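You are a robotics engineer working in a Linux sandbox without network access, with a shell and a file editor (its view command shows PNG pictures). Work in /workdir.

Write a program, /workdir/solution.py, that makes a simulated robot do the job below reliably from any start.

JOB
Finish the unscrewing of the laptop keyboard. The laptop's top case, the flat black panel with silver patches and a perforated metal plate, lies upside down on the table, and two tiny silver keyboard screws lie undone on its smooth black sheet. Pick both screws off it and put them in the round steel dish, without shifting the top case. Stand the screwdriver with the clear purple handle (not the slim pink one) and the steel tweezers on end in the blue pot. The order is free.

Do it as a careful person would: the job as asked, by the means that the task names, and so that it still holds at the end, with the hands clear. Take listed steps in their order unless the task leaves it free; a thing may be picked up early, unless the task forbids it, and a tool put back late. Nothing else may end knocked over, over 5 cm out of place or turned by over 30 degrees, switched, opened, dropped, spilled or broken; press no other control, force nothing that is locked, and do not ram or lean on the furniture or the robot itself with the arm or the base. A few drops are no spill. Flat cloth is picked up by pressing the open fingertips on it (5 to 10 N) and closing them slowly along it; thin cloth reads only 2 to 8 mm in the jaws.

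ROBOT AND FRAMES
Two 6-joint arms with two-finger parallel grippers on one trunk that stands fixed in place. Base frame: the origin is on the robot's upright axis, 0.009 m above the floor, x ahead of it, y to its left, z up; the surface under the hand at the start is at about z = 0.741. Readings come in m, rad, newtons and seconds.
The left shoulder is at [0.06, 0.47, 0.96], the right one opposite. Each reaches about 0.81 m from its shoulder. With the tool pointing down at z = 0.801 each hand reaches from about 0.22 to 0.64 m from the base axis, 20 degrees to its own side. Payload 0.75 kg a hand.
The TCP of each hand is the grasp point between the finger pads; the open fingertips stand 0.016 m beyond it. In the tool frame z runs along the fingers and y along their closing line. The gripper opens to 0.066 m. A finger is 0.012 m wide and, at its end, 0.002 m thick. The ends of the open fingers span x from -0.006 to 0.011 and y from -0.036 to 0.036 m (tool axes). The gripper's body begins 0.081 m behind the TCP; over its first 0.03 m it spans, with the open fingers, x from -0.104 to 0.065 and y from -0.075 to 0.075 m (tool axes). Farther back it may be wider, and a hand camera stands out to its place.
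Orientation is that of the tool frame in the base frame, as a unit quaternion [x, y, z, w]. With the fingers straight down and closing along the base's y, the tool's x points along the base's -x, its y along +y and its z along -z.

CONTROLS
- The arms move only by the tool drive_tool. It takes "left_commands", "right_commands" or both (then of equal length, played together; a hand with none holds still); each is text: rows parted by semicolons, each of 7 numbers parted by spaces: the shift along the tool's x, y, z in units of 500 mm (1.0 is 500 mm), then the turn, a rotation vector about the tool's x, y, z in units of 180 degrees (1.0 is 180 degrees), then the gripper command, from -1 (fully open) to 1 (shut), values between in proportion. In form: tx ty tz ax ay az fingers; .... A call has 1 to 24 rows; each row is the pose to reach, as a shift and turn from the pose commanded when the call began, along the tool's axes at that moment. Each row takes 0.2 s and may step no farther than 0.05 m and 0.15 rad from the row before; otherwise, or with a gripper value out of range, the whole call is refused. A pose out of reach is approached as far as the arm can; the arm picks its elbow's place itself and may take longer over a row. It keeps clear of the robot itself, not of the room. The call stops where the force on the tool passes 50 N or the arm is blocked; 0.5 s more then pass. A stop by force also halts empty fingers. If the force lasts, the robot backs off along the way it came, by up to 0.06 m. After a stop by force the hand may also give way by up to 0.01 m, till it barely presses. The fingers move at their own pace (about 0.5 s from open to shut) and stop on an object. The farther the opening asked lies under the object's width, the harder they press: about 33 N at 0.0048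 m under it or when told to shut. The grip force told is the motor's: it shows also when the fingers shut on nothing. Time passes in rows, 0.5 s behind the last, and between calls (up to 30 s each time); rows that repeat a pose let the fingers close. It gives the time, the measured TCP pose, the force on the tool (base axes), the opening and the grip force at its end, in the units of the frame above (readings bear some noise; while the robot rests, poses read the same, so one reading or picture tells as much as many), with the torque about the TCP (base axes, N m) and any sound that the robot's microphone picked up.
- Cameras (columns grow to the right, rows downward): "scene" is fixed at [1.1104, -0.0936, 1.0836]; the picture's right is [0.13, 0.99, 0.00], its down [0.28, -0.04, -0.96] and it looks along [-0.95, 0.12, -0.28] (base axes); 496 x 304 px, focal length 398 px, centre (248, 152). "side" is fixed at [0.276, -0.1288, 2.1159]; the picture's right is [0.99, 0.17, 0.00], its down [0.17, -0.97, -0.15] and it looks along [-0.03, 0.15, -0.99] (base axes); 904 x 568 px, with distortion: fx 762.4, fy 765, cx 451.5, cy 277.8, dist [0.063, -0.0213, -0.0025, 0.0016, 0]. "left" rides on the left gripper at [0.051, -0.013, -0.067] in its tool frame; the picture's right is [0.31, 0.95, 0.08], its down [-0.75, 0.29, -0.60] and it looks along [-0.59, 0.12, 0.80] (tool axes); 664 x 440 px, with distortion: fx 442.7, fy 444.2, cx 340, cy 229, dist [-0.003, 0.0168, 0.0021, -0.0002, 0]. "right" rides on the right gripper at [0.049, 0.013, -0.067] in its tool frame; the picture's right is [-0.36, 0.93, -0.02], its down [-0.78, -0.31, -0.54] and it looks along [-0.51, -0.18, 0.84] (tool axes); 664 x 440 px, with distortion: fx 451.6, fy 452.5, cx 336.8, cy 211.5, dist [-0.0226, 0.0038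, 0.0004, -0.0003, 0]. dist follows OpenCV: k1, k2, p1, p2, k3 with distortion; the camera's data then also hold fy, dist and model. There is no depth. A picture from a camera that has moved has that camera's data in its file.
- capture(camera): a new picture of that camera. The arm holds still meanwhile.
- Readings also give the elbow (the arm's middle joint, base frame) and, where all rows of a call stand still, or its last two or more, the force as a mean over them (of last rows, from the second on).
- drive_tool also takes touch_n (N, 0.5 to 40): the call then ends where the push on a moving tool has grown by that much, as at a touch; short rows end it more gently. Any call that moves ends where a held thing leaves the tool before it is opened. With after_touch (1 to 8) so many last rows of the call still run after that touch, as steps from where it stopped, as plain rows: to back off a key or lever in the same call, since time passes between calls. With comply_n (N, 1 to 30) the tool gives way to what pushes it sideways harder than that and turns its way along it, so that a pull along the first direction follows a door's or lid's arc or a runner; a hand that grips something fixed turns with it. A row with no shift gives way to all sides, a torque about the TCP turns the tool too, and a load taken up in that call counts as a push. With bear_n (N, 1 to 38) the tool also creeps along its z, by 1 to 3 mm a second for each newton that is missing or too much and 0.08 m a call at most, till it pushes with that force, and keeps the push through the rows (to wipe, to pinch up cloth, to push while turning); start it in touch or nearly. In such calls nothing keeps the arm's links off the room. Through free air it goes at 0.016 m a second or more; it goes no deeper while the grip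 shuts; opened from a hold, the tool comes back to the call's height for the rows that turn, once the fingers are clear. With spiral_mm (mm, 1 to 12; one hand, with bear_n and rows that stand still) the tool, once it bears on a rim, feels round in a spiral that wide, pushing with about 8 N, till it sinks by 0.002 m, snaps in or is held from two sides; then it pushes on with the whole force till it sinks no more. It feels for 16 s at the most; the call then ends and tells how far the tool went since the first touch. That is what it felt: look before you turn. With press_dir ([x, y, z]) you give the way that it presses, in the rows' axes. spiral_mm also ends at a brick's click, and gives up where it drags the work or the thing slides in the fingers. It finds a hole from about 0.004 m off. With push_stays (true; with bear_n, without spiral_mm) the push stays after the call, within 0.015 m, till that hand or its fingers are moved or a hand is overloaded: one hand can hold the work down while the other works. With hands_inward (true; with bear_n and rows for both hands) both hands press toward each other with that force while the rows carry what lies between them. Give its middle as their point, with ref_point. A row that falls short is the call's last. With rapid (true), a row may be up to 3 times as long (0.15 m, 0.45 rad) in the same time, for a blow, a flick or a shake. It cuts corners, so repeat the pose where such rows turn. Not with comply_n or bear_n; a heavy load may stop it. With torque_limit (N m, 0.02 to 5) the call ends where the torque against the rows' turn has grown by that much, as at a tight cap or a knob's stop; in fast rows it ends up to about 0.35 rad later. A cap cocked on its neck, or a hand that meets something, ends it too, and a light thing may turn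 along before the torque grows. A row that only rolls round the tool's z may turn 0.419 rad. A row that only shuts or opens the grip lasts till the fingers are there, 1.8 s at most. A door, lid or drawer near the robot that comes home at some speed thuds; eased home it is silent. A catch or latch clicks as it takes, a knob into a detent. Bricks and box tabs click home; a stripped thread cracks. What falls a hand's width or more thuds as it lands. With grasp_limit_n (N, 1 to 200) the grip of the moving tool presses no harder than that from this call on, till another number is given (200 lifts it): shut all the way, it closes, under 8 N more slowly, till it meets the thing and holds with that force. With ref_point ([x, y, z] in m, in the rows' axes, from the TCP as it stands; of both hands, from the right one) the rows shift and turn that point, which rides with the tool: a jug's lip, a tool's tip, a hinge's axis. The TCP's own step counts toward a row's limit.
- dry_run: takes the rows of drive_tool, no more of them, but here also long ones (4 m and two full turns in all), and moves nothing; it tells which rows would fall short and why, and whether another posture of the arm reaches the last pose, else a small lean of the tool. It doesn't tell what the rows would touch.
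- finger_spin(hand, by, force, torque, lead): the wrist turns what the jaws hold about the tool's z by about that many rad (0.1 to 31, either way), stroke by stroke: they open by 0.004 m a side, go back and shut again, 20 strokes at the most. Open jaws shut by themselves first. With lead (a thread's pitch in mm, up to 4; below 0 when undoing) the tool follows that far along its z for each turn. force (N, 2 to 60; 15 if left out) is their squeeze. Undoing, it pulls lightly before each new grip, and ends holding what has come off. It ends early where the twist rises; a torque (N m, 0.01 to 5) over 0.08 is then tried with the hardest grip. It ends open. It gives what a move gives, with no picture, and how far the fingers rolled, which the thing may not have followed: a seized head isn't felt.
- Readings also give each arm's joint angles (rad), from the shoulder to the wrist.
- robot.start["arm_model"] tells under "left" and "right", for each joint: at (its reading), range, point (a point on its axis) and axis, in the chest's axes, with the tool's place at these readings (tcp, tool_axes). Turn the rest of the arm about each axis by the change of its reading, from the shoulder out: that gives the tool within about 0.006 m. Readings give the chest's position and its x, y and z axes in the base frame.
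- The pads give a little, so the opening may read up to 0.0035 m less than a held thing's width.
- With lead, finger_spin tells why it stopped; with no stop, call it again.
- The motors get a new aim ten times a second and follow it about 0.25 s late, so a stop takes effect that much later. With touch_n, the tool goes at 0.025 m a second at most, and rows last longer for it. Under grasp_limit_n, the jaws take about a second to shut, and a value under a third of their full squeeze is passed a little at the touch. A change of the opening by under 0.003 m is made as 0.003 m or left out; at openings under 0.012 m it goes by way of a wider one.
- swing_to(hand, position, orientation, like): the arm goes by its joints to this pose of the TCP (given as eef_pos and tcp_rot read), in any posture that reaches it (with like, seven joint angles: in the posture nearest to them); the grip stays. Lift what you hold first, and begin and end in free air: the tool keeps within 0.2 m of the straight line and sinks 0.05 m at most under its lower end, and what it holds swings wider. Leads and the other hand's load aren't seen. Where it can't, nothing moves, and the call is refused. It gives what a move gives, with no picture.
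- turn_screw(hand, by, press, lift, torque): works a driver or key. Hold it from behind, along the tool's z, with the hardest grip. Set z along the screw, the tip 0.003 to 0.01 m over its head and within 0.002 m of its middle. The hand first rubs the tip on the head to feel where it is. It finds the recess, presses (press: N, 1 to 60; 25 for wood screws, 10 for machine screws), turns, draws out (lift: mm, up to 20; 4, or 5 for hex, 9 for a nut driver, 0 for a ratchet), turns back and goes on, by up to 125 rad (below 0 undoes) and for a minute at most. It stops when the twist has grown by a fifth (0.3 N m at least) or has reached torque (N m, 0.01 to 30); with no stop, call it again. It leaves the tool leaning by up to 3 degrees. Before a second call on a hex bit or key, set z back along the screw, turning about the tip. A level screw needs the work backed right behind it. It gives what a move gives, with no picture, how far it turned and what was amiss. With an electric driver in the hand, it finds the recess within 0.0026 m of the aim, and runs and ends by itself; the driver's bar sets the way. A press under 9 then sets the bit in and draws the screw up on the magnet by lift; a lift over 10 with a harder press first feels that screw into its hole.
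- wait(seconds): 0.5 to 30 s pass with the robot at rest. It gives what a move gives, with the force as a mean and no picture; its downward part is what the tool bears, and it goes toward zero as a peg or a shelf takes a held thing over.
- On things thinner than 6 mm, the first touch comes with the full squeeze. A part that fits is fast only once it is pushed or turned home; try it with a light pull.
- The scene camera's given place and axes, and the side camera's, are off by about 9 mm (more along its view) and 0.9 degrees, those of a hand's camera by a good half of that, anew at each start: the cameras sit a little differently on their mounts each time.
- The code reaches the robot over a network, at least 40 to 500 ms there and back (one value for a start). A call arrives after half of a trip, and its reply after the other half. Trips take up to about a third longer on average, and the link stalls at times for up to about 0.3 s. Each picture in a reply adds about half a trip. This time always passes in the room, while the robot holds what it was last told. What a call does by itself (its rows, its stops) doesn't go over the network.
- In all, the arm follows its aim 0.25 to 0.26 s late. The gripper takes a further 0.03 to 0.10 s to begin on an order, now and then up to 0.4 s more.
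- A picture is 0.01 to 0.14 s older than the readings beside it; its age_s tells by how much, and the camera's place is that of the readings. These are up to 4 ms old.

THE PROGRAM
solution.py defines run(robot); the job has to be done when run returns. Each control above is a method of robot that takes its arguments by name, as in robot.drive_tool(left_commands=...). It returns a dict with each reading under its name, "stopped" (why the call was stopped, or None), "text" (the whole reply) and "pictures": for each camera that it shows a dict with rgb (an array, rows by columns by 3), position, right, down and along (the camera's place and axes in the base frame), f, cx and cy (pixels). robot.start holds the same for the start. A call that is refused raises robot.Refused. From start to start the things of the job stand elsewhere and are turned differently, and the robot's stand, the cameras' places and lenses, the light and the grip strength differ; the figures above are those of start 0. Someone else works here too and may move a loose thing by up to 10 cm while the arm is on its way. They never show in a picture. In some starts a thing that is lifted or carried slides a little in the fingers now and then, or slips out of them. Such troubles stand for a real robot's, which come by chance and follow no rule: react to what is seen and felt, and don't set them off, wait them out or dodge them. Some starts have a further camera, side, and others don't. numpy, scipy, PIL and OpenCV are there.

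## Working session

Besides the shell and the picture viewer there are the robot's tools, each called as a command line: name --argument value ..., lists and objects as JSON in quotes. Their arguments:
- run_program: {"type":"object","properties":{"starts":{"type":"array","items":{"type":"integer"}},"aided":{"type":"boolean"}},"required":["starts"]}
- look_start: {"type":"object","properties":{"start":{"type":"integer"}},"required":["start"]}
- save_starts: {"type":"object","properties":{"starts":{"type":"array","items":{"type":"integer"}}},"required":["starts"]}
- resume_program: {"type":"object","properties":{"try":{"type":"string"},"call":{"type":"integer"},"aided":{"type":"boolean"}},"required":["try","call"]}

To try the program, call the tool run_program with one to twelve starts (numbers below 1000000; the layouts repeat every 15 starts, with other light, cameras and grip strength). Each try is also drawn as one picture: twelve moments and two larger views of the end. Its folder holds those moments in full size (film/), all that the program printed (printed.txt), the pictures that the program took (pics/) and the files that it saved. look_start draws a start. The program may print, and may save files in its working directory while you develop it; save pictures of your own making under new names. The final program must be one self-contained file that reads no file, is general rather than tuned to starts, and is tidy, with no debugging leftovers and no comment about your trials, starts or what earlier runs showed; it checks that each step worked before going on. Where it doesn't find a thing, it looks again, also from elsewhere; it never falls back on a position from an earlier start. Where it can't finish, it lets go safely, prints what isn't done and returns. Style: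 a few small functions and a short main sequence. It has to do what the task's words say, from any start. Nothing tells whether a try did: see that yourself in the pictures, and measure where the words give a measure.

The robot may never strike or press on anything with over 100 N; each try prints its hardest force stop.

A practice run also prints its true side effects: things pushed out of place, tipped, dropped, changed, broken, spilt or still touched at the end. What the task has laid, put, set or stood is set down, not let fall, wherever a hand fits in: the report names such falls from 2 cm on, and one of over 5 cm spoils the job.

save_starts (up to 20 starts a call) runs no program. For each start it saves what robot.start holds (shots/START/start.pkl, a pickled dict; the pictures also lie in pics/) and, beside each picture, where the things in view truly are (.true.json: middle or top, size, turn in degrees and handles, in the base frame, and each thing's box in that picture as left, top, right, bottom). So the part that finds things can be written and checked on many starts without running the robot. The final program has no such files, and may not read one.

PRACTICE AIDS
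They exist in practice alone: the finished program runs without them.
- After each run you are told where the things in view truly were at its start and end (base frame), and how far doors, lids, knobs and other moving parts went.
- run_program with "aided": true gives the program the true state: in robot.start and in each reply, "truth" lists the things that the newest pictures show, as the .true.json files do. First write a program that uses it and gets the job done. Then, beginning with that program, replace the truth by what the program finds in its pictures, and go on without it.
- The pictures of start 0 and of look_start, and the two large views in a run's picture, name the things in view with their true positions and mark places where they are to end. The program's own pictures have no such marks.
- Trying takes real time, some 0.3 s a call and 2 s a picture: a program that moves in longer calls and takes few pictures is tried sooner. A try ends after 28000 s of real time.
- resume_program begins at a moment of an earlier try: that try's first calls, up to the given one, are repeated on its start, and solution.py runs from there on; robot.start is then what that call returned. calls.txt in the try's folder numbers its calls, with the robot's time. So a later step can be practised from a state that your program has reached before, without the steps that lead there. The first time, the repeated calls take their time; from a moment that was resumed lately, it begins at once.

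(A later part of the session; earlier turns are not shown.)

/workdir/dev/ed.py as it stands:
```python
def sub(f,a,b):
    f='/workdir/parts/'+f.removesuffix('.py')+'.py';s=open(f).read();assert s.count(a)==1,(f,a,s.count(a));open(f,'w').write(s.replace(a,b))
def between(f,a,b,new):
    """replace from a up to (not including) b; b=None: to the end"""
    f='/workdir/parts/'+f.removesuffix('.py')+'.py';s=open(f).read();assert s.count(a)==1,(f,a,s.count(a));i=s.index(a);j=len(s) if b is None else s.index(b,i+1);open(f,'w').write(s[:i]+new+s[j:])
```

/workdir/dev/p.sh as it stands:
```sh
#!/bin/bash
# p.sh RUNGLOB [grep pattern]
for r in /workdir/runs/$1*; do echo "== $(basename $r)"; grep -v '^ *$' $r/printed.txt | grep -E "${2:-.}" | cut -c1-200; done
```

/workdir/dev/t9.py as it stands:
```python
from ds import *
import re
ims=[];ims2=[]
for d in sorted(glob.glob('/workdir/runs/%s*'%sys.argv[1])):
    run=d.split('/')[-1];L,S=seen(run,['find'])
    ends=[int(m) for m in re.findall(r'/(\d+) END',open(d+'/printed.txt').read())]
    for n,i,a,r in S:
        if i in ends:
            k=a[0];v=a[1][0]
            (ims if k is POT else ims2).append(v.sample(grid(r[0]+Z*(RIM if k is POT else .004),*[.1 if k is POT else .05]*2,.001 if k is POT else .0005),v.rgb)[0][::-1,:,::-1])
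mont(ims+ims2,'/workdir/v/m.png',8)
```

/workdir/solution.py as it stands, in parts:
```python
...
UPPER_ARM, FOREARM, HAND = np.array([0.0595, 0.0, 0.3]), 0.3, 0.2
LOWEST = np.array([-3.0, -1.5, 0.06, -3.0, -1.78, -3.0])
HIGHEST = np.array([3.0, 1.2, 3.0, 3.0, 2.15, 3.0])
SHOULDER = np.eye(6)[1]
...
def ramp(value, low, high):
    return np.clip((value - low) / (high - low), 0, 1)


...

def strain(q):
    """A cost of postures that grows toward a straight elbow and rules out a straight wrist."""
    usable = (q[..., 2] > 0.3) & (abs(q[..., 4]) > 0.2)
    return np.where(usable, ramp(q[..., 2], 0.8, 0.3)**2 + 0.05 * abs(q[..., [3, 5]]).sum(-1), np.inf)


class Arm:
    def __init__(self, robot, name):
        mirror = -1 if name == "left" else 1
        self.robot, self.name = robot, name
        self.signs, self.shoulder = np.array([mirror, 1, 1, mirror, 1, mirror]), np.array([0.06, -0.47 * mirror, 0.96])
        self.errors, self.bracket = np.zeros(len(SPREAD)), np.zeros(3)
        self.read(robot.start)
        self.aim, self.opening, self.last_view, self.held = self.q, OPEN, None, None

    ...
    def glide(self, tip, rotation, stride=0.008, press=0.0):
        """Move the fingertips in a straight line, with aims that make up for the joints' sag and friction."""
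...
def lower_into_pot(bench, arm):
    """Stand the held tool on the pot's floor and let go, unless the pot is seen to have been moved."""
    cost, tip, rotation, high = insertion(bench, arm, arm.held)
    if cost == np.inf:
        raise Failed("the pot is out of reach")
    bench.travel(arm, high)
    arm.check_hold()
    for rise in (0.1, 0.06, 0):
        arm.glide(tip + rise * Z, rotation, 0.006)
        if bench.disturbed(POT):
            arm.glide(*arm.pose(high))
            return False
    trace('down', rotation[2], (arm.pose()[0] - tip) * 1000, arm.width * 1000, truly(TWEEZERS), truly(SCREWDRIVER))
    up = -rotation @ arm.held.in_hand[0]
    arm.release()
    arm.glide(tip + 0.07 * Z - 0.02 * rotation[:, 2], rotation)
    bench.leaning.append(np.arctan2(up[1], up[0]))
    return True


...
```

```bash
cd /workdir/dev; python3 - <<'E'
from ed import *
sub('a_kin','''LOWEST = np.array([-3.0, -1.5, 0.06, -3.0, -1.78, -3.0])
HIGHEST = np.array([3.0, 1.2, 3.0, 3.0, 2.15, 3.0])''','''LOWEST = np.radians([-175, -104, 2, -175, -105, -175])
HIGHEST = np.radians([175, 70, 178, 175, 126, 175])''')
between('d_arm','def strain','class Arm','''def strain(q):
    """A cost of postures that grows toward a straight elbow and the joints' ends, and rules out a straight wrist."""
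    margin = np.minimum(q - LOWEST, HIGHEST - q).min(-1)
    cost = ramp(q[..., 2], 0.8, 0.3)**2 + 0.5 * ramp(margin, 0.07, 0.02) + 0.05 * abs(q[..., [3, 5]]).sum(-1)
    return np.where((q[..., 2] > 0.3) & (abs(q[..., 4]) > 0.2) & (margin > 0.022), cost, np.inf)


''')
sub('g_tools','''    arm.glide(tip + 0.07 * Z - 0.02 * rotation[:, 2], rotation)
    bench.leaning.append(np.arctan2(up[1], up[0]))
''','''    bench.leaning.append(np.arctan2(up[1], up[0]))
    arm.glide(tip + 0.07 * Z - 0.02 * rotation[:, 2], rotation)
''')
E
cd /workdir; cat parts/*.py dev/wrap.py > solution.py; python3 -c "import solution"
```

```text
(no output)
```

run_program --starts '[100,101,102,103,104,105,106,107]'

```text
start 100: the program ran to its end; ended at 560 s after 336 calls; force stops 0; side effects: none; picture: runs/022_start100/film.png
truly, at the start (base frame, m): steel screw dish middle [0.368, 0.671, 0.771], turned 59.0 degrees; clear purple screwdriver middle [0.182, 0.838, 0.765], turned -50.0 degrees; blue tool pot middle [0.417, 0.827, 0.802], turned -92.0 degrees; steel tweezers middle [0.643, 0.766, 0.76], turned 124.0 degrees
truly, at the end (base frame, m): steel screw dish middle [0.368, 0.67, 0.771], turned 59.0 degrees; clear purple screwdriver middle [0.408, 0.828, 0.817], turned 48.0 degrees; blue tool pot middle [0.419, 0.829, 0.802], turned -93.0 degrees; steel tweezers middle [0.426, 0.836, 0.813], turned -142.0 degrees; old laptop keyboard middle [0.563, 0.55, 0.763], turned -34.0 degrees
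truly, parts that move: touchpad ribbon end turns from 0 (shut) to 80 (open) degrees: -0 at the start, -0.1 to -0 on the way, -0.1 at the end; touchpad ribbon fold turns from 0 (shut) to 80 (open) degrees: -0 at the start, -0.4 to -0 on the way, -0.4 at the end; touchpad ribbon root turns from 0 (shut) to 80 (open) degrees: -0.5 at the start, -1 to -0.5 on the way, -1 at the end; keyboard ribbon fold turns from 0 (shut) to 80 (open) degrees: -1.6 at the start, -2.3 to -1.6 on the way, -2.3 at the end; keyboard ribbon end turns from 0 (shut) to 80 (open) degrees: -0 at the start, -0.2 to -0 on the way, -0.2 at the end; keyboard ribbon root turns from 0 (shut) to 80 (open) degrees: -1.8 at the start, -2.4 to -1.8 on the way, -2.4 at the end; silver foil tape turns from 0 (shut) to 150 (open) degrees: -0 at the start, -0 to -0 on the way, -0 at the end; laptop screen lid turns from 0 (shut) to 130 (open) degrees: 94.2 at the start, 94.2 to 94.2 on the way, 94.2 at the end

start 101: the program ran to its end; ended at 504 s after 293 calls; force stops 0; side effects: none; picture: runs/022_start101/film.png
truly, at the start (base frame, m): steel screw dish middle [0.539, -0.503, 0.77], turned 44.0 degrees; clear purple screwdriver middle [0.723, -0.276, 0.764], turned 49.0 degrees; blue tool pot middle [0.801, -0.525, 0.802], turned -101.0 degrees; steel tweezers middle [0.657, -0.718, 0.76], turned 6.0 degrees; old laptop keyboard middle [0.423, -0.702, 0.762], turned -130.0 degrees
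truly, at the end (base frame, m): steel screw dish middle [0.538, -0.506, 0.77], turned 44.0 degrees; clear purple screwdriver middle [0.809, -0.524, 0.817], turned -166.0 degrees; blue tool pot middle [0.801, -0.525, 0.802], turned -100.0 degrees; steel tweezers middle [0.794, -0.521, 0.816], turned 2.0 degrees; old laptop keyboard middle [0.422, -0.702, 0.762], turned -130.0 degrees
truly, parts that move: silver foil tape turns from 0 (shut) to 150 (open) degrees: -0 at the start, -0 to -0 on the way, -0 at the end; keyboard ribbon root turns from 0 (shut) to 80 (open) degrees: -1.8 at the start, -2.6 to -1.8 on the way, -2.6 at the end; keyboard ribbon fold turns from 0 (shut) to 80 (open) degrees: -1.6 at the start, -2.5 to -1.6 on the way, -2.5 at the end; keyboard ribbon end turns from 0 (shut) to 80 (open) degrees: -0 at the start, -0.3 to -0 on the way, -0.3 at the end; touchpad ribbon root turns from 0 (shut) to 80 (open) degrees: -0.5 at the start, -1.1 to -0.5 on the way, -1.1 at the end; touchpad ribbon fold turns from 0 (shut) to 80 (open) degrees: -0 at the start, -0.6 to -0 on the way, -0.6 at the end; touchpad ribbon end turns from 0 (shut) to 80 (open) degrees: -0 at the start, -0.1 to -0 on the way, -0.1 at the end; tweezer leaf turns from 0 (shut) to 3 (open) degrees: -0 at the start, -0 to 0.2 on the way, -0 at the end

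start 102: the program ran to its end; ended at 508 s after 331 calls; force stops 0; side effects: none; picture: runs/022_start102/film.png
truly, at the start (base frame, m): steel screw dish middle [0.307, 0.041, 0.758], turned 41.0 degrees; clear purple screwdriver middle [0.49, 0.292, 0.751], turned 55.0 degrees; blue tool pot middle [0.453, 0.104, 0.789], turned -124.0 degrees; steel tweezers middle [0.544, -0.2, 0.747], turned -166.0 degrees; touchpad ribbon end middle [0.407, -0.143, 0.761], turned to -0.0 degrees (shut 0.0, open 80.0); touchpad ribbon fold middle [0.393, -0.16, 0.757], turned to -0.0 degrees (shut 0.0, open 80.0); touchpad ribbon root middle [0.4, -0.187, 0.754], turned to -0.5 degrees (shut 0.0, open 80.0); keyboard ribbon end middle [0.422, -0.218, 0.768], turned to -0.0 degrees (shut 0.0, open 80.0); keyboard ribbon fold middle [0.407, -0.219, 0.762], turned to -1.6 degrees (shut 0.0, open 80.0); keyboard ribbon root middle [0.396, -0.22, 0.758], turned to -1.8 degrees (shut 0.0, open 80.0); old laptop keyboard middle [0.325, -0.223, 0.749], turned -96.0 degrees; laptop top case middle [0.332, -0.223, 0.751], turned -96.0 degrees; silver foil tape middle [0.355, -0.247, 0.753], turned to -0.0 degrees (shut 0.0, open 150.0); tweezer leaf middle [0.549, -0.199, 0.751], turned to -0.0 degrees (shut 0.0, open 3.0); left laptop speaker middle [0.619, 0.137, 0.753], turned -41.0 degrees; memory module middle [0.659, 0.154, 0.754], turned -41.0 degrees
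truly, at the end (base frame, m): keyboard screw middle [0.307, 0.051, 0.752], turned 13.0 degrees; steel screw dish middle [0.307, 0.041, 0.758], turned 41.0 degrees; keyboard screw middle [0.304, 0.029, 0.752], turned 177.0 degrees; clear purple screwdriver middle [0.459, 0.094, 0.804], turned 150.0 degrees; blue tool pot middle [0.455, 0.103, 0.789], turned -124.0 degrees; steel tweezers middle [0.459, 0.108, 0.8], turned -120.0 degrees; silver foil tape middle [0.355, -0.247, 0.753], turned to -0.0 degrees (shut 0.0, open 150.0)
truly, parts that move: touchpad ribbon end turns from 0 (shut) to 80 (open) degrees: -0 at the start, -0.1 to -0 on the way, -0.1 at the end; touchpad ribbon fold turns from 0 (shut) to 80 (open) degrees: -0 at the start, -0.4 to -0 on the way, -0.4 at the end; touchpad ribbon root turns from 0 (shut) to 80 (open) degrees: -0.5 at the start, -0.9 to -0.5 on the way, -0.9 at the end; keyboard ribbon end turns from 0 (shut) to 80 (open) degrees: -0 at the start, -0.2 to -0 on the way, -0.2 at the end; keyboard ribbon fold turns from 0 (shut) to 80 (open) degrees: -1.6 at the start, -2.2 to -1.6 on the way, -2.2 at the end; keyboard ribbon root turns from 0 (shut) to 80 (open) degrees: -1.8 at the start, -2.4 to -1.8 on the way, -2.4 at the end; silver foil tape turns from 0 (shut) to 150 (open) degrees: -0 at the start, -0 to -0 on the way, -0 at the end; tweezer leaf turns from 0 (shut) to 3 (open) degrees: -0 at the start, -0 to 2.1 on the way, -0 at the end

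start 103: the program ran to its end; ended at 516 s after 328 calls; force stops 0; side effects: none; picture: runs/022_start103/film.png
truly, at the start (base frame, m): steel screw dish middle [0.39, 0.023, 0.762], turned -79.0 degrees; clear purple screwdriver middle [0.405, 0.16, 0.756], turned 129.0 degrees; blue tool pot middle [0.564, 0.123, 0.793], turned 119.0 degrees; steel tweezers middle [0.544, -0.201, 0.751], turned 100.0 degrees; keyboard ribbon end middle [0.447, -0.236, 0.772], turned to -0.0 degrees (shut 0.0, open 80.0); keyboard ribbon fold middle [0.433, -0.236, 0.767], turned to -1.6 degrees (shut 0.0, open 80.0); keyboard ribbon root middle [0.422, -0.237, 0.762], turned to -1.8 degrees (shut 0.0, open 80.0); silver foil tape middle [0.38, -0.264, 0.757], turned to -0.0 degrees (shut 0.0, open 150.0); laptop top case middle [0.358, -0.239, 0.755], turned -97.0 degrees; old laptop keyboard middle [0.351, -0.239, 0.754], turned -97.0 degrees; touchpad ribbon fold middle [0.419, -0.177, 0.761], turned to -0.0 degrees (shut 0.0, open 80.0); touchpad ribbon root middle [0.426, -0.205, 0.759], turned to -0.5 degrees (shut 0.0, open 80.0); touchpad ribbon end middle [0.434, -0.161, 0.766], turned to -0.0 degrees (shut 0.0, open 80.0); tweezer leaf middle [0.545, -0.206, 0.756], turned to -0.0 degrees (shut 0.0, open 3.0); right laptop speaker middle [0.656, 0.069, 0.758], turned -90.0 degrees; left laptop speaker middle [0.663, 0.189, 0.758], turned -90.0 degrees
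truly, at the end (base frame, m): keyboard screw middle [0.392, 0.037, 0.756], turned -44.0 degrees; steel screw dish middle [0.389, 0.025, 0.762], turned -80.0 degrees; keyboard screw middle [0.39, 0.014, 0.756], turned 143.0 degrees; clear purple screwdriver middle [0.574, 0.121, 0.808], turned 153.0 degrees; blue tool pot middle [0.566, 0.121, 0.793], turned 119.0 degrees; steel tweezers middle [0.546, 0.1, 0.818], turned 47.0 degrees; silver foil tape middle [0.38, -0.264, 0.757], turned to -0.0 degrees (shut 0.0, open 150.0)
truly, parts that move: keyboard ribbon end turns from 0 (shut) to 80 (open) degrees: -0 at the start, -0.2 to -0 on the way, -0.2 at the end; keyboard ribbon fold turns from 0 (shut) to 80 (open) degrees: -1.6 at the start, -2.3 to -1.6 on the way, -2.3 at the end; keyboard ribbon root turns from 0 (shut) to 80 (open) degrees: -1.8 at the start, -2.4 to -1.8 on the way, -2.4 at the end; silver foil tape turns from 0 (shut) to 150 (open) degrees: -0 at the start, -0 to -0 on the way, -0 at the end; touchpad ribbon fold turns from 0 (shut) to 80 (open) degrees: -0 at the start, -0.4 to -0 on the way, -0.4 at the end; touchpad ribbon root turns from 0 (shut) to 80 (open) degrees: -0.5 at the start, -1 to -0.5 on the way, -1 at the end; touchpad ribbon end turns from 0 (shut) to 80 (open) degrees: -0 at the start, -0.1 to -0 on the way, -0.1 at the end; tweezer leaf turns from 0 (shut) to 3 (open) degrees: -0 at the start, -0 to 0.4 on the way, -0 at the end

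start 104: the program ran to its end; ended at 520 s after 343 calls; force stops 0; side effects: none; picture: runs/022_start104/film.png
truly, at the start (base frame, m): steel screw dish middle [0.259, 0.068, 0.764], turned -82.0 degrees; clear purple screwdriver middle [0.306, 0.185, 0.758], turned -161.0 degrees; blue tool pot middle [0.445, 0.144, 0.795], turned 174.0 degrees; steel tweezers middle [0.5, -0.055, 0.753], turned -79.0 degrees; touchpad ribbon end middle [0.374, -0.103, 0.767], turned to -0.0 degrees (shut 0.0, open 80.0); touchpad ribbon fold middle [0.363, -0.122, 0.763], turned to -0.0 degrees (shut 0.0, open 80.0); keyboard ribbon end middle [0.4, -0.175, 0.774], turned to -0.0 degrees (shut 0.0, open 80.0); touchpad ribbon root middle [0.374, -0.147, 0.761], turned to -0.5 degrees (shut 0.0, open 80.0); keyboard ribbon fold middle [0.386, -0.178, 0.769], turned to -1.6 degrees (shut 0.0, open 80.0); keyboard ribbon root middle [0.375, -0.18, 0.764], turned to -1.8 degrees (shut 0.0, open 80.0); laptop top case middle [0.312, -0.193, 0.757], turned -87.0 degrees; silver foil tape middle [0.339, -0.213, 0.759], turned to -0.0 degrees (shut 0.0, open 150.0); old laptop keyboard middle [0.305, -0.194, 0.755], turned -87.0 degrees; tweezer leaf middle [0.499, -0.05, 0.757], turned to -0.0 degrees (shut 0.0, open 3.0); left laptop speaker middle [0.535, 0.249, 0.759], turned -71.0 degrees; memory module middle [0.579, 0.243, 0.76], turned -71.0 degrees
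truly, at the end (base frame, m): keyboard screw middle [0.257, 0.081, 0.758], turned -71.0 degrees; steel screw dish middle [0.259, 0.067, 0.764], turned -82.0 degrees; clear purple screwdriver middle [0.447, 0.135, 0.81], turned 135.0 degrees; blue tool pot middle [0.446, 0.144, 0.795], turned 174.0 degrees; steel tweezers middle [0.459, 0.138, 0.807], turned -143.0 degrees
truly, parts that move: touchpad ribbon end turns from 0 (shut) to 80 (open) degrees: -0 at the start, -0.1 to -0 on the way, -0.1 at the end; touchpad ribbon fold turns from 0 (shut) to 80 (open) degrees: -0 at the start, -0.4 to -0 on the way, -0.4 at the end; keyboard ribbon end turns from 0 (shut) to 80 (open) degrees: -0 at the start, -0.2 to -0 on the way, -0.2 at the end; touchpad ribbon root turns from 0 (shut) to 80 (open) degrees: -0.5 at the start, -0.9 to -0.5 on the way, -0.9 at the end; keyboard ribbon fold turns from 0 (shut) to 80 (open) degrees: -1.6 at the start, -2.2 to -1.6 on the way, -2.2 at the end; keyboard ribbon root turns from 0 (shut) to 80 (open) degrees: -1.8 at the start, -2.3 to -1.8 on the way, -2.3 at the end; silver foil tape turns from 0 (shut) to 150 (open) degrees: -0 at the start, -0 to -0 on the way, -0 at the end; tweezer leaf turns from 0 (shut) to 3 (open) degrees: -0 at the start, -0 to 0.2 on the way, -0 at the end

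start 105: the program ran to its end; ended at 471 s after 313 calls; force stops 0; side effects: none; picture: runs/022_start105/film.png
truly, at the start (base frame, m): steel screw dish middle [0.303, 0.1, 0.752], turned -54.0 degrees; clear purple screwdriver middle [0.244, 0.242, 0.746], turned -50.0 degrees; blue tool pot middle [0.48, 0.105, 0.784], turned -110.0 degrees; steel tweezers middle [0.521, -0.175, 0.742], turned -3.0 degrees; touchpad ribbon fold middle [0.389, -0.127, 0.751], turned to -0.0 degrees (shut 0.0, open 80.0); touchpad ribbon end middle [0.4, -0.107, 0.756], turned to -0.0 degrees (shut 0.0, open 80.0); keyboard ribbon end middle [0.43, -0.177, 0.762], turned to -0.0 degrees (shut 0.0, open 80.0); keyboard ribbon fold middle [0.416, -0.181, 0.757], turned to -1.6 degrees (shut 0.0, open 80.0); touchpad ribbon root middle [0.402, -0.152, 0.749], turned to -0.5 degrees (shut 0.0, open 80.0); old laptop keyboard middle [0.337, -0.203, 0.744], turned -83.0 degrees; keyboard ribbon root middle [0.405, -0.184, 0.752], turned to -1.8 degrees (shut 0.0, open 80.0); laptop top case middle [0.343, -0.201, 0.745], turned -83.0 degrees; silver foil tape middle [0.371, -0.22, 0.747], turned to -0.0 degrees (shut 0.0, open 150.0); tweezer leaf middle [0.516, -0.174, 0.746], turned to -0.0 degrees (shut 0.0, open 3.0); right laptop speaker middle [0.579, 0.163, 0.748], turned -91.0 degrees; left laptop speaker middle [0.588, 0.283, 0.748], turned -91.0 degrees
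truly, at the end (base frame, m): steel screw dish middle [0.301, 0.098, 0.752], turned -54.0 degrees; keyboard screw middle [0.302, 0.085, 0.747], turned 147.0 degrees; clear purple screwdriver middle [0.48, 0.097, 0.798], turned 114.0 degrees; blue tool pot middle [0.48, 0.105, 0.784], turned -110.0 degrees; steel tweezers middle [0.489, 0.105, 0.798], turned -144.0 degrees
truly, parts that move: touchpad ribbon fold turns from 0 (shut) to 80 (open) degrees: -0 at the start, -0.4 to -0 on the way, -0.4 at the end; touchpad ribbon end turns from 0 (shut) to 80 (open) degrees: -0 at the start, -0.1 to -0 on the way, -0.1 at the end; keyboard ribbon end turns from 0 (shut) to 80 (open) degrees: -0 at the start, -0.2 to -0 on the way, -0.2 at the end; keyboard ribbon fold turns from 0 (shut) to 80 (open) degrees: -1.6 at the start, -2.2 to -1.6 on the way, -2.2 at the end; touchpad ribbon root turns from 0 (shut) to 80 (open) degrees: -0.5 at the start, -0.9 to -0.5 on the way, -0.9 at the end; keyboard ribbon root turns from 0 (shut) to 80 (open) degrees: -1.8 at the start, -2.3 to -1.8 on the way, -2.3 at the end; silver foil tape turns from 0 (shut) to 150 (open) degrees: -0 at the start, -0 to -0 on the way, -0 at the end; tweezer leaf turns from 0 (shut) to 3 (open) degrees: -0 at the start, -0 to 0.1 on the way, -0 at the end

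start 106: the program ran to its end; ended at 471 s after 332 calls; force stops 0; side effects: none; picture: runs/022_start106/film.png
truly, at the start (base frame, m): steel screw dish middle [0.272, 0.087, 0.759], turned 16.0 degrees; clear purple screwdriver middle [0.416, 0.321, 0.752], turned -18.0 degrees; blue tool pot middle [0.465, 0.079, 0.79], turned 78.0 degrees; steel tweezers middle [0.617, -0.159, 0.748], turned 14.0 degrees; old laptop keyboard middle [0.342, -0.19, 0.75], turned -90.0 degrees; right laptop speaker middle [0.57, 0.239, 0.754], turned -121.0 degrees; touchpad ribbon fold middle [0.403, -0.12, 0.758], turned to -0.0 degrees (shut 0.0, open 80.0); touchpad ribbon end middle [0.416, -0.103, 0.762], turned to -0.0 degrees (shut 0.0, open 80.0); laptop top case middle [0.349, -0.189, 0.751], turned -90.0 degrees; touchpad ribbon root middle [0.413, -0.147, 0.755], turned to -0.5 degrees (shut 0.0, open 80.0); silver foil tape middle [0.374, -0.211, 0.753], turned to -0.0 degrees (shut 0.0, open 150.0); keyboard ribbon fold middle [0.423, -0.178, 0.763], turned to -1.6 degrees (shut 0.0, open 80.0); keyboard ribbon root middle [0.412, -0.179, 0.759], turned to -1.8 degrees (shut 0.0, open 80.0); keyboard ribbon end middle [0.438, -0.175, 0.769], turned to -0.0 degrees (shut 0.0, open 80.0); hard drive middle [0.612, 0.184, 0.754], turned -121.0 degrees; left laptop speaker middle [0.638, 0.338, 0.754], turned -121.0 degrees
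truly, at the end (base frame, m): steel screw dish middle [0.272, 0.087, 0.759], turned 16.0 degrees; clear purple screwdriver middle [0.47, 0.073, 0.805], turned 151.0 degrees; blue tool pot middle [0.465, 0.078, 0.79], turned 78.0 degrees; steel tweezers middle [0.475, 0.085, 0.801], turned -120.0 degrees
truly, parts that move: touchpad ribbon fold turns from 0 (shut) to 80 (open) degrees: -0 at the start, -0.4 to -0 on the way, -0.4 at the end; touchpad ribbon end turns from 0 (shut) to 80 (open) degrees: -0 at the start, -0.1 to -0 on the way, -0.1 at the end; touchpad ribbon root turns from 0 (shut) to 80 (open) degrees: -0.5 at the start, -0.9 to -0.5 on the way, -0.9 at the end; silver foil tape turns from 0 (shut) to 150 (open) degrees: -0 at the start, -0 to -0 on the way, -0 at the end; keyboard ribbon fold turns from 0 (shut) to 80 (open) degrees: -1.6 at the start, -2.2 to -1.6 on the way, -2.2 at the end; keyboard ribbon root turns from 0 (shut) to 80 (open) degrees: -1.8 at the start, -2.1 to -1.8 on the way, -2.1 at the end; keyboard ribbon end turns from 0 (shut) to 80 (open) degrees: -0 at the start, -0.2 to -0 on the way, -0.2 at the end; laptop screen lid turns from 0 (shut) to 130 (open) degrees: 94.2 at the start, 94.2 to 94.2 on the way, 94.2 at the end

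start 107: the program ran to its end; ended at 404 s after 316 calls; force stops 0; side effects: none; picture: runs/022_start107/film.png
truly, at the start (base frame, m): steel screw dish middle [0.364, 0.03, 0.755], turned -113.0 degrees; clear purple screwdriver middle [0.387, 0.295, 0.749], turned 56.0 degrees; blue tool pot middle [0.428, 0.16, 0.786], turned 129.0 degrees; steel tweezers middle [0.523, -0.023, 0.744], turned -5.0 degrees; touchpad ribbon end middle [0.408, -0.135, 0.759], turned to -0.0 degrees (shut 0.0, open 80.0); touchpad ribbon fold middle [0.394, -0.152, 0.754], turned to -0.0 degrees (shut 0.0, open 80.0); touchpad ribbon root middle [0.402, -0.179, 0.752], turned to -0.5 degrees (shut 0.0, open 80.0); keyboard ribbon end middle [0.426, -0.209, 0.765], turned to -0.0 degrees (shut 0.0, open 80.0); keyboard ribbon fold middle [0.411, -0.211, 0.76], turned to -1.6 degrees (shut 0.0, open 80.0); keyboard ribbon root middle [0.4, -0.212, 0.755], turned to -1.8 degrees (shut 0.0, open 80.0); old laptop keyboard middle [0.329, -0.218, 0.747], turned -93.0 degrees; laptop top case middle [0.336, -0.218, 0.748], turned -93.0 degrees; silver foil tape middle [0.361, -0.241, 0.75], turned to -0.0 degrees (shut 0.0, open 150.0); tweezer leaf middle [0.518, -0.022, 0.749], turned to -0.0 degrees (shut 0.0, open 3.0); right laptop speaker middle [0.6, 0.194, 0.75], turned -143.0 degrees; hard drive middle [0.619, 0.126, 0.75], turned -143.0 degrees
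truly, at the end (base frame, m): keyboard screw middle [0.361, 0.042, 0.749], turned -166.0 degrees; steel screw dish middle [0.361, 0.031, 0.755], turned -113.0 degrees; keyboard screw middle [0.358, 0.018, 0.749], turned 87.0 degrees; clear purple screwdriver middle [0.43, 0.15, 0.801], turned 139.0 degrees; blue tool pot middle [0.428, 0.16, 0.786], turned 129.0 degrees; steel tweezers middle [0.438, 0.16, 0.798], turned -134.0 degrees
truly, parts that move: touchpad ribbon end turns from 0 (shut) to 80 (open) degrees: -0 at the start, -0 to -0 on the way, -0 at the end; touchpad ribbon fold turns from 0 (shut) to 80 (open) degrees: -0 at the start, -0.3 to -0 on the way, -0.3 at the end; touchpad ribbon root turns from 0 (shut) to 80 (open) degrees: -0.5 at the start, -0.8 to -0.5 on the way, -0.8 at the end; keyboard ribbon end turns from 0 (shut) to 80 (open) degrees: -0 at the start, -0.2 to -0 on the way, -0.2 at the end; keyboard ribbon fold turns from 0 (shut) to 80 (open) degrees: -1.6 at the start, -2.1 to -1.6 on the way, -2.1 at the end; keyboard ribbon root turns from 0 (shut) to 80 (open) degrees: -1.8 at the start, -2.3 to -1.8 on the way, -2.3 at the end; silver foil tape turns from 0 (shut) to 150 (open) degrees: -0 at the start, -0 to -0 on the way, -0 at the end; tweezer leaf turns from 0 (shut) to 3 (open) degrees: -0 at the start, -0 to 0.1 on the way, -0 at the end
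```

```bash
cd /workdir; dev/p.sh 022 "^[a-zA-QS-Z]|plan"  | tr '\n' '|' | sed 's/==/\n==/g'; echo; cd dev; sed -i 's/        if i in ends:/        if i in ends and a[0] in (POT,DISH):/' t9.py; python3 t9.py 022
```

```text
== 022_start100|382/243 plan 2.0 left 114.5 [-5.   -3.81] 1.0|478/290 plan 0.81 left 109.5 [25.  0.] 0.91|Done.|
== 022_start101|330/204 plan 0.8 right 114.5 [20.  0.] 0.94|420/250 plan 1.84 right 109.5 [20.  0.] 0.94|Done.|
== 022_start102|338/237 plan 0.89 right 114.5 [-5.  0.] 1.0|420/284 plan 1.29 left 109.5 [  5.   -11.41] 1.0|Done.|
== 022_start103|329/224 plan 0.76 right 114.5 [20.  0.] 0.94|tweezers into the pot: the tool has been moved|363/239 plan 0.76 right 114.5 [20.  0.] 0.94|447/288 plan 1.15 left 109.5 [0. 0.] 1.0|Done.|
== 022_start104|309/225 plan 21.3 left 67.5 [-30.   0.] 0.87|tweezers into the pot: the tool has been moved|343/244 plan 1.13 right 114.5 [-5.  0.] 1.0|436/294 plan 1.32 left 109.5 [-10.   0.] 0.98|Done.|
== 022_start105|286/208 plan 0.73 right 114.5 [15.  0.] 0.97|377/257 plan 2.16 left 109.5 [ -5.  -22.8] 1.0|Done.|
== 022_start106|303/233 plan 0.76 right 114.5 [20.  0.] 0.94|392/283 plan 1.06 left 109.5 [5. 0.] 1.0|Done.|
== 022_start107|246/210 plan 0.7 right 114.5 [20.  0.] 0.94|326/260 plan 1.13 left 109.5 [ 0.   -5.73] 1.0|Done.|
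```

View /workdir/v/m.png

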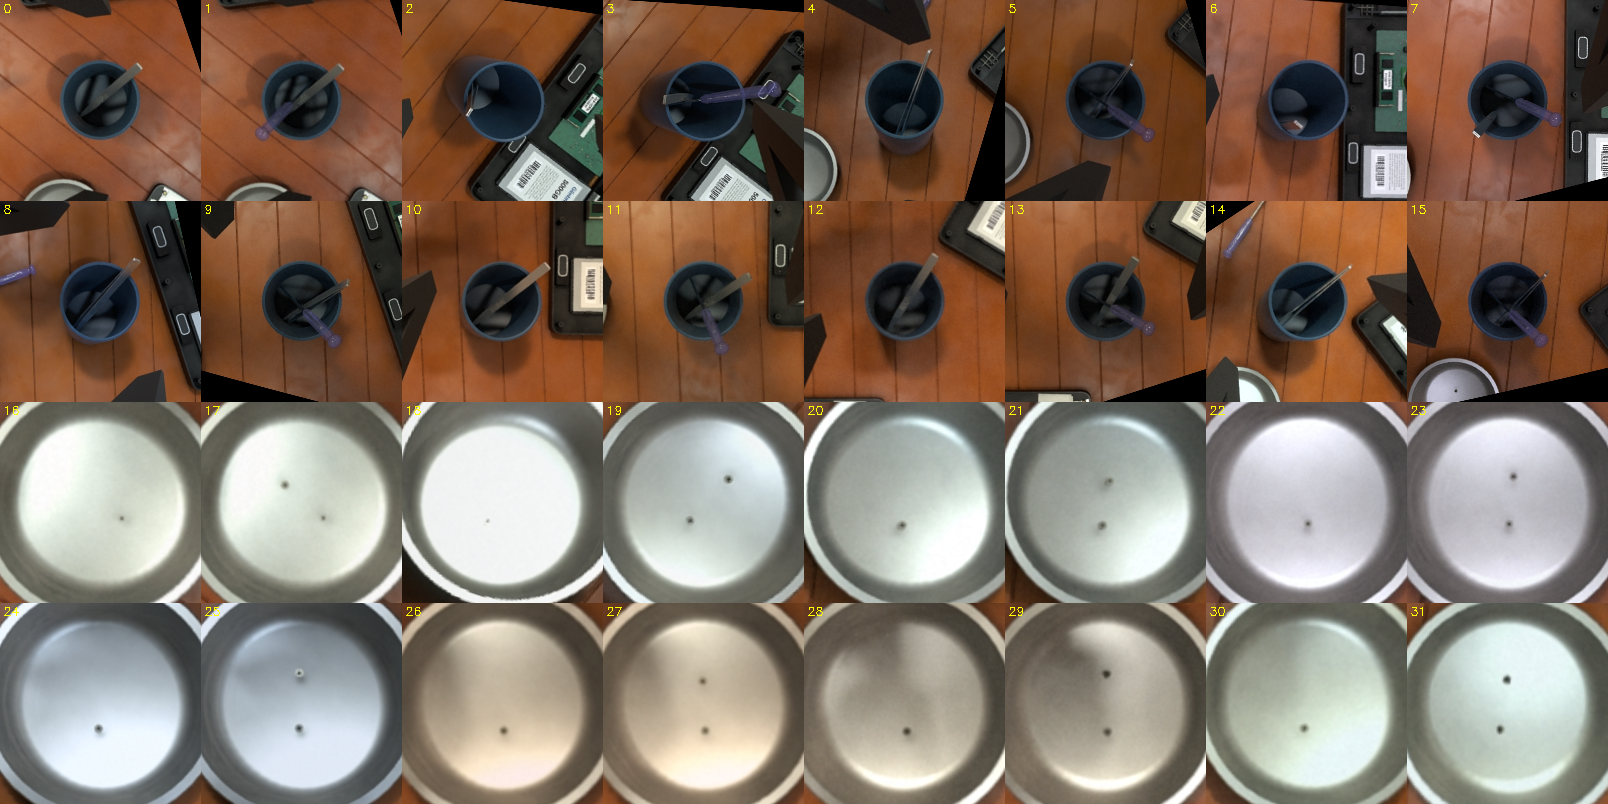

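View /workdir/runs/022_start103/film.png

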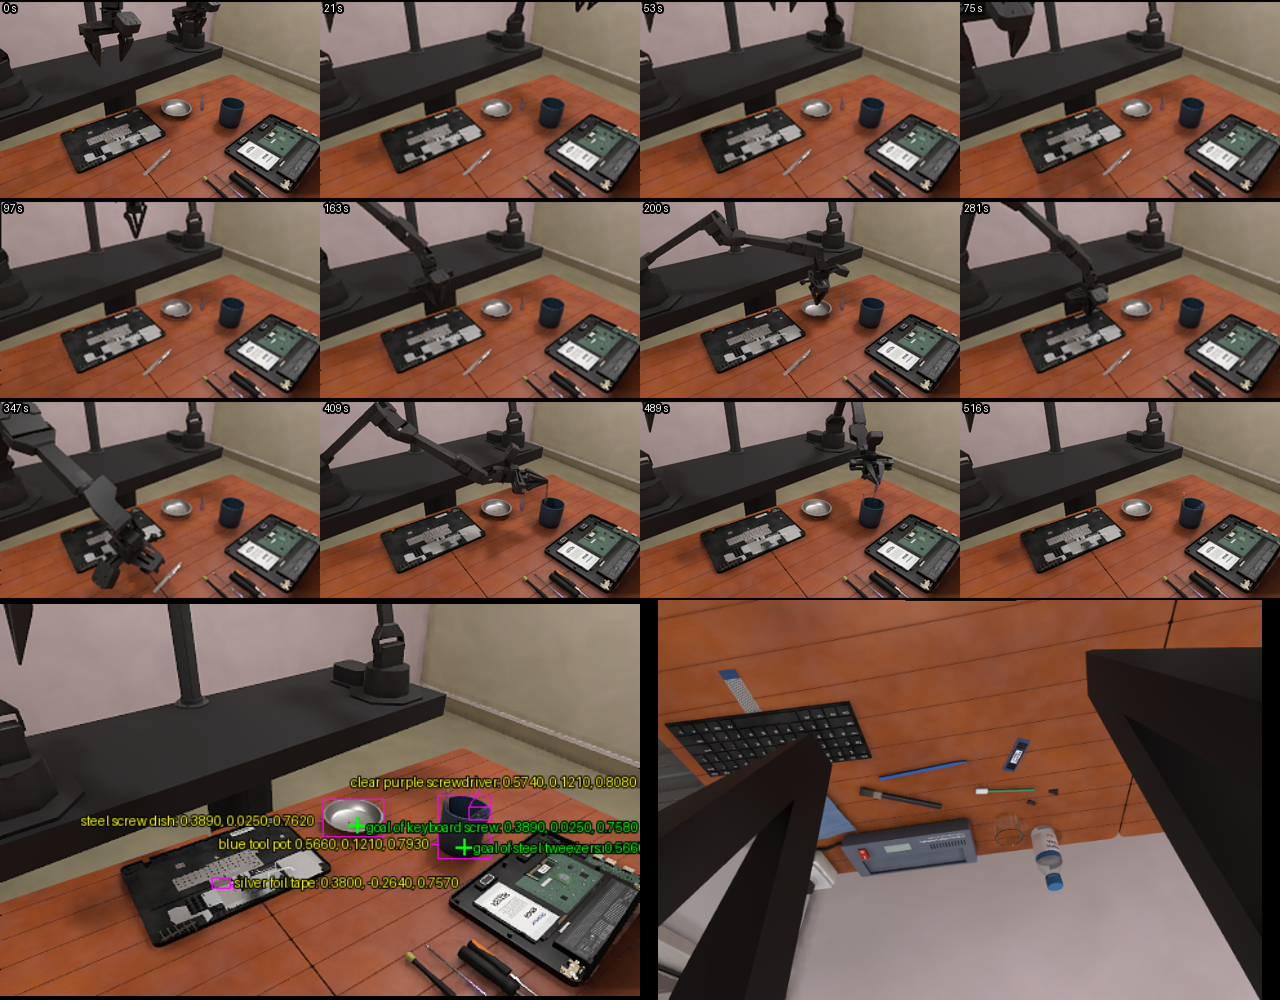

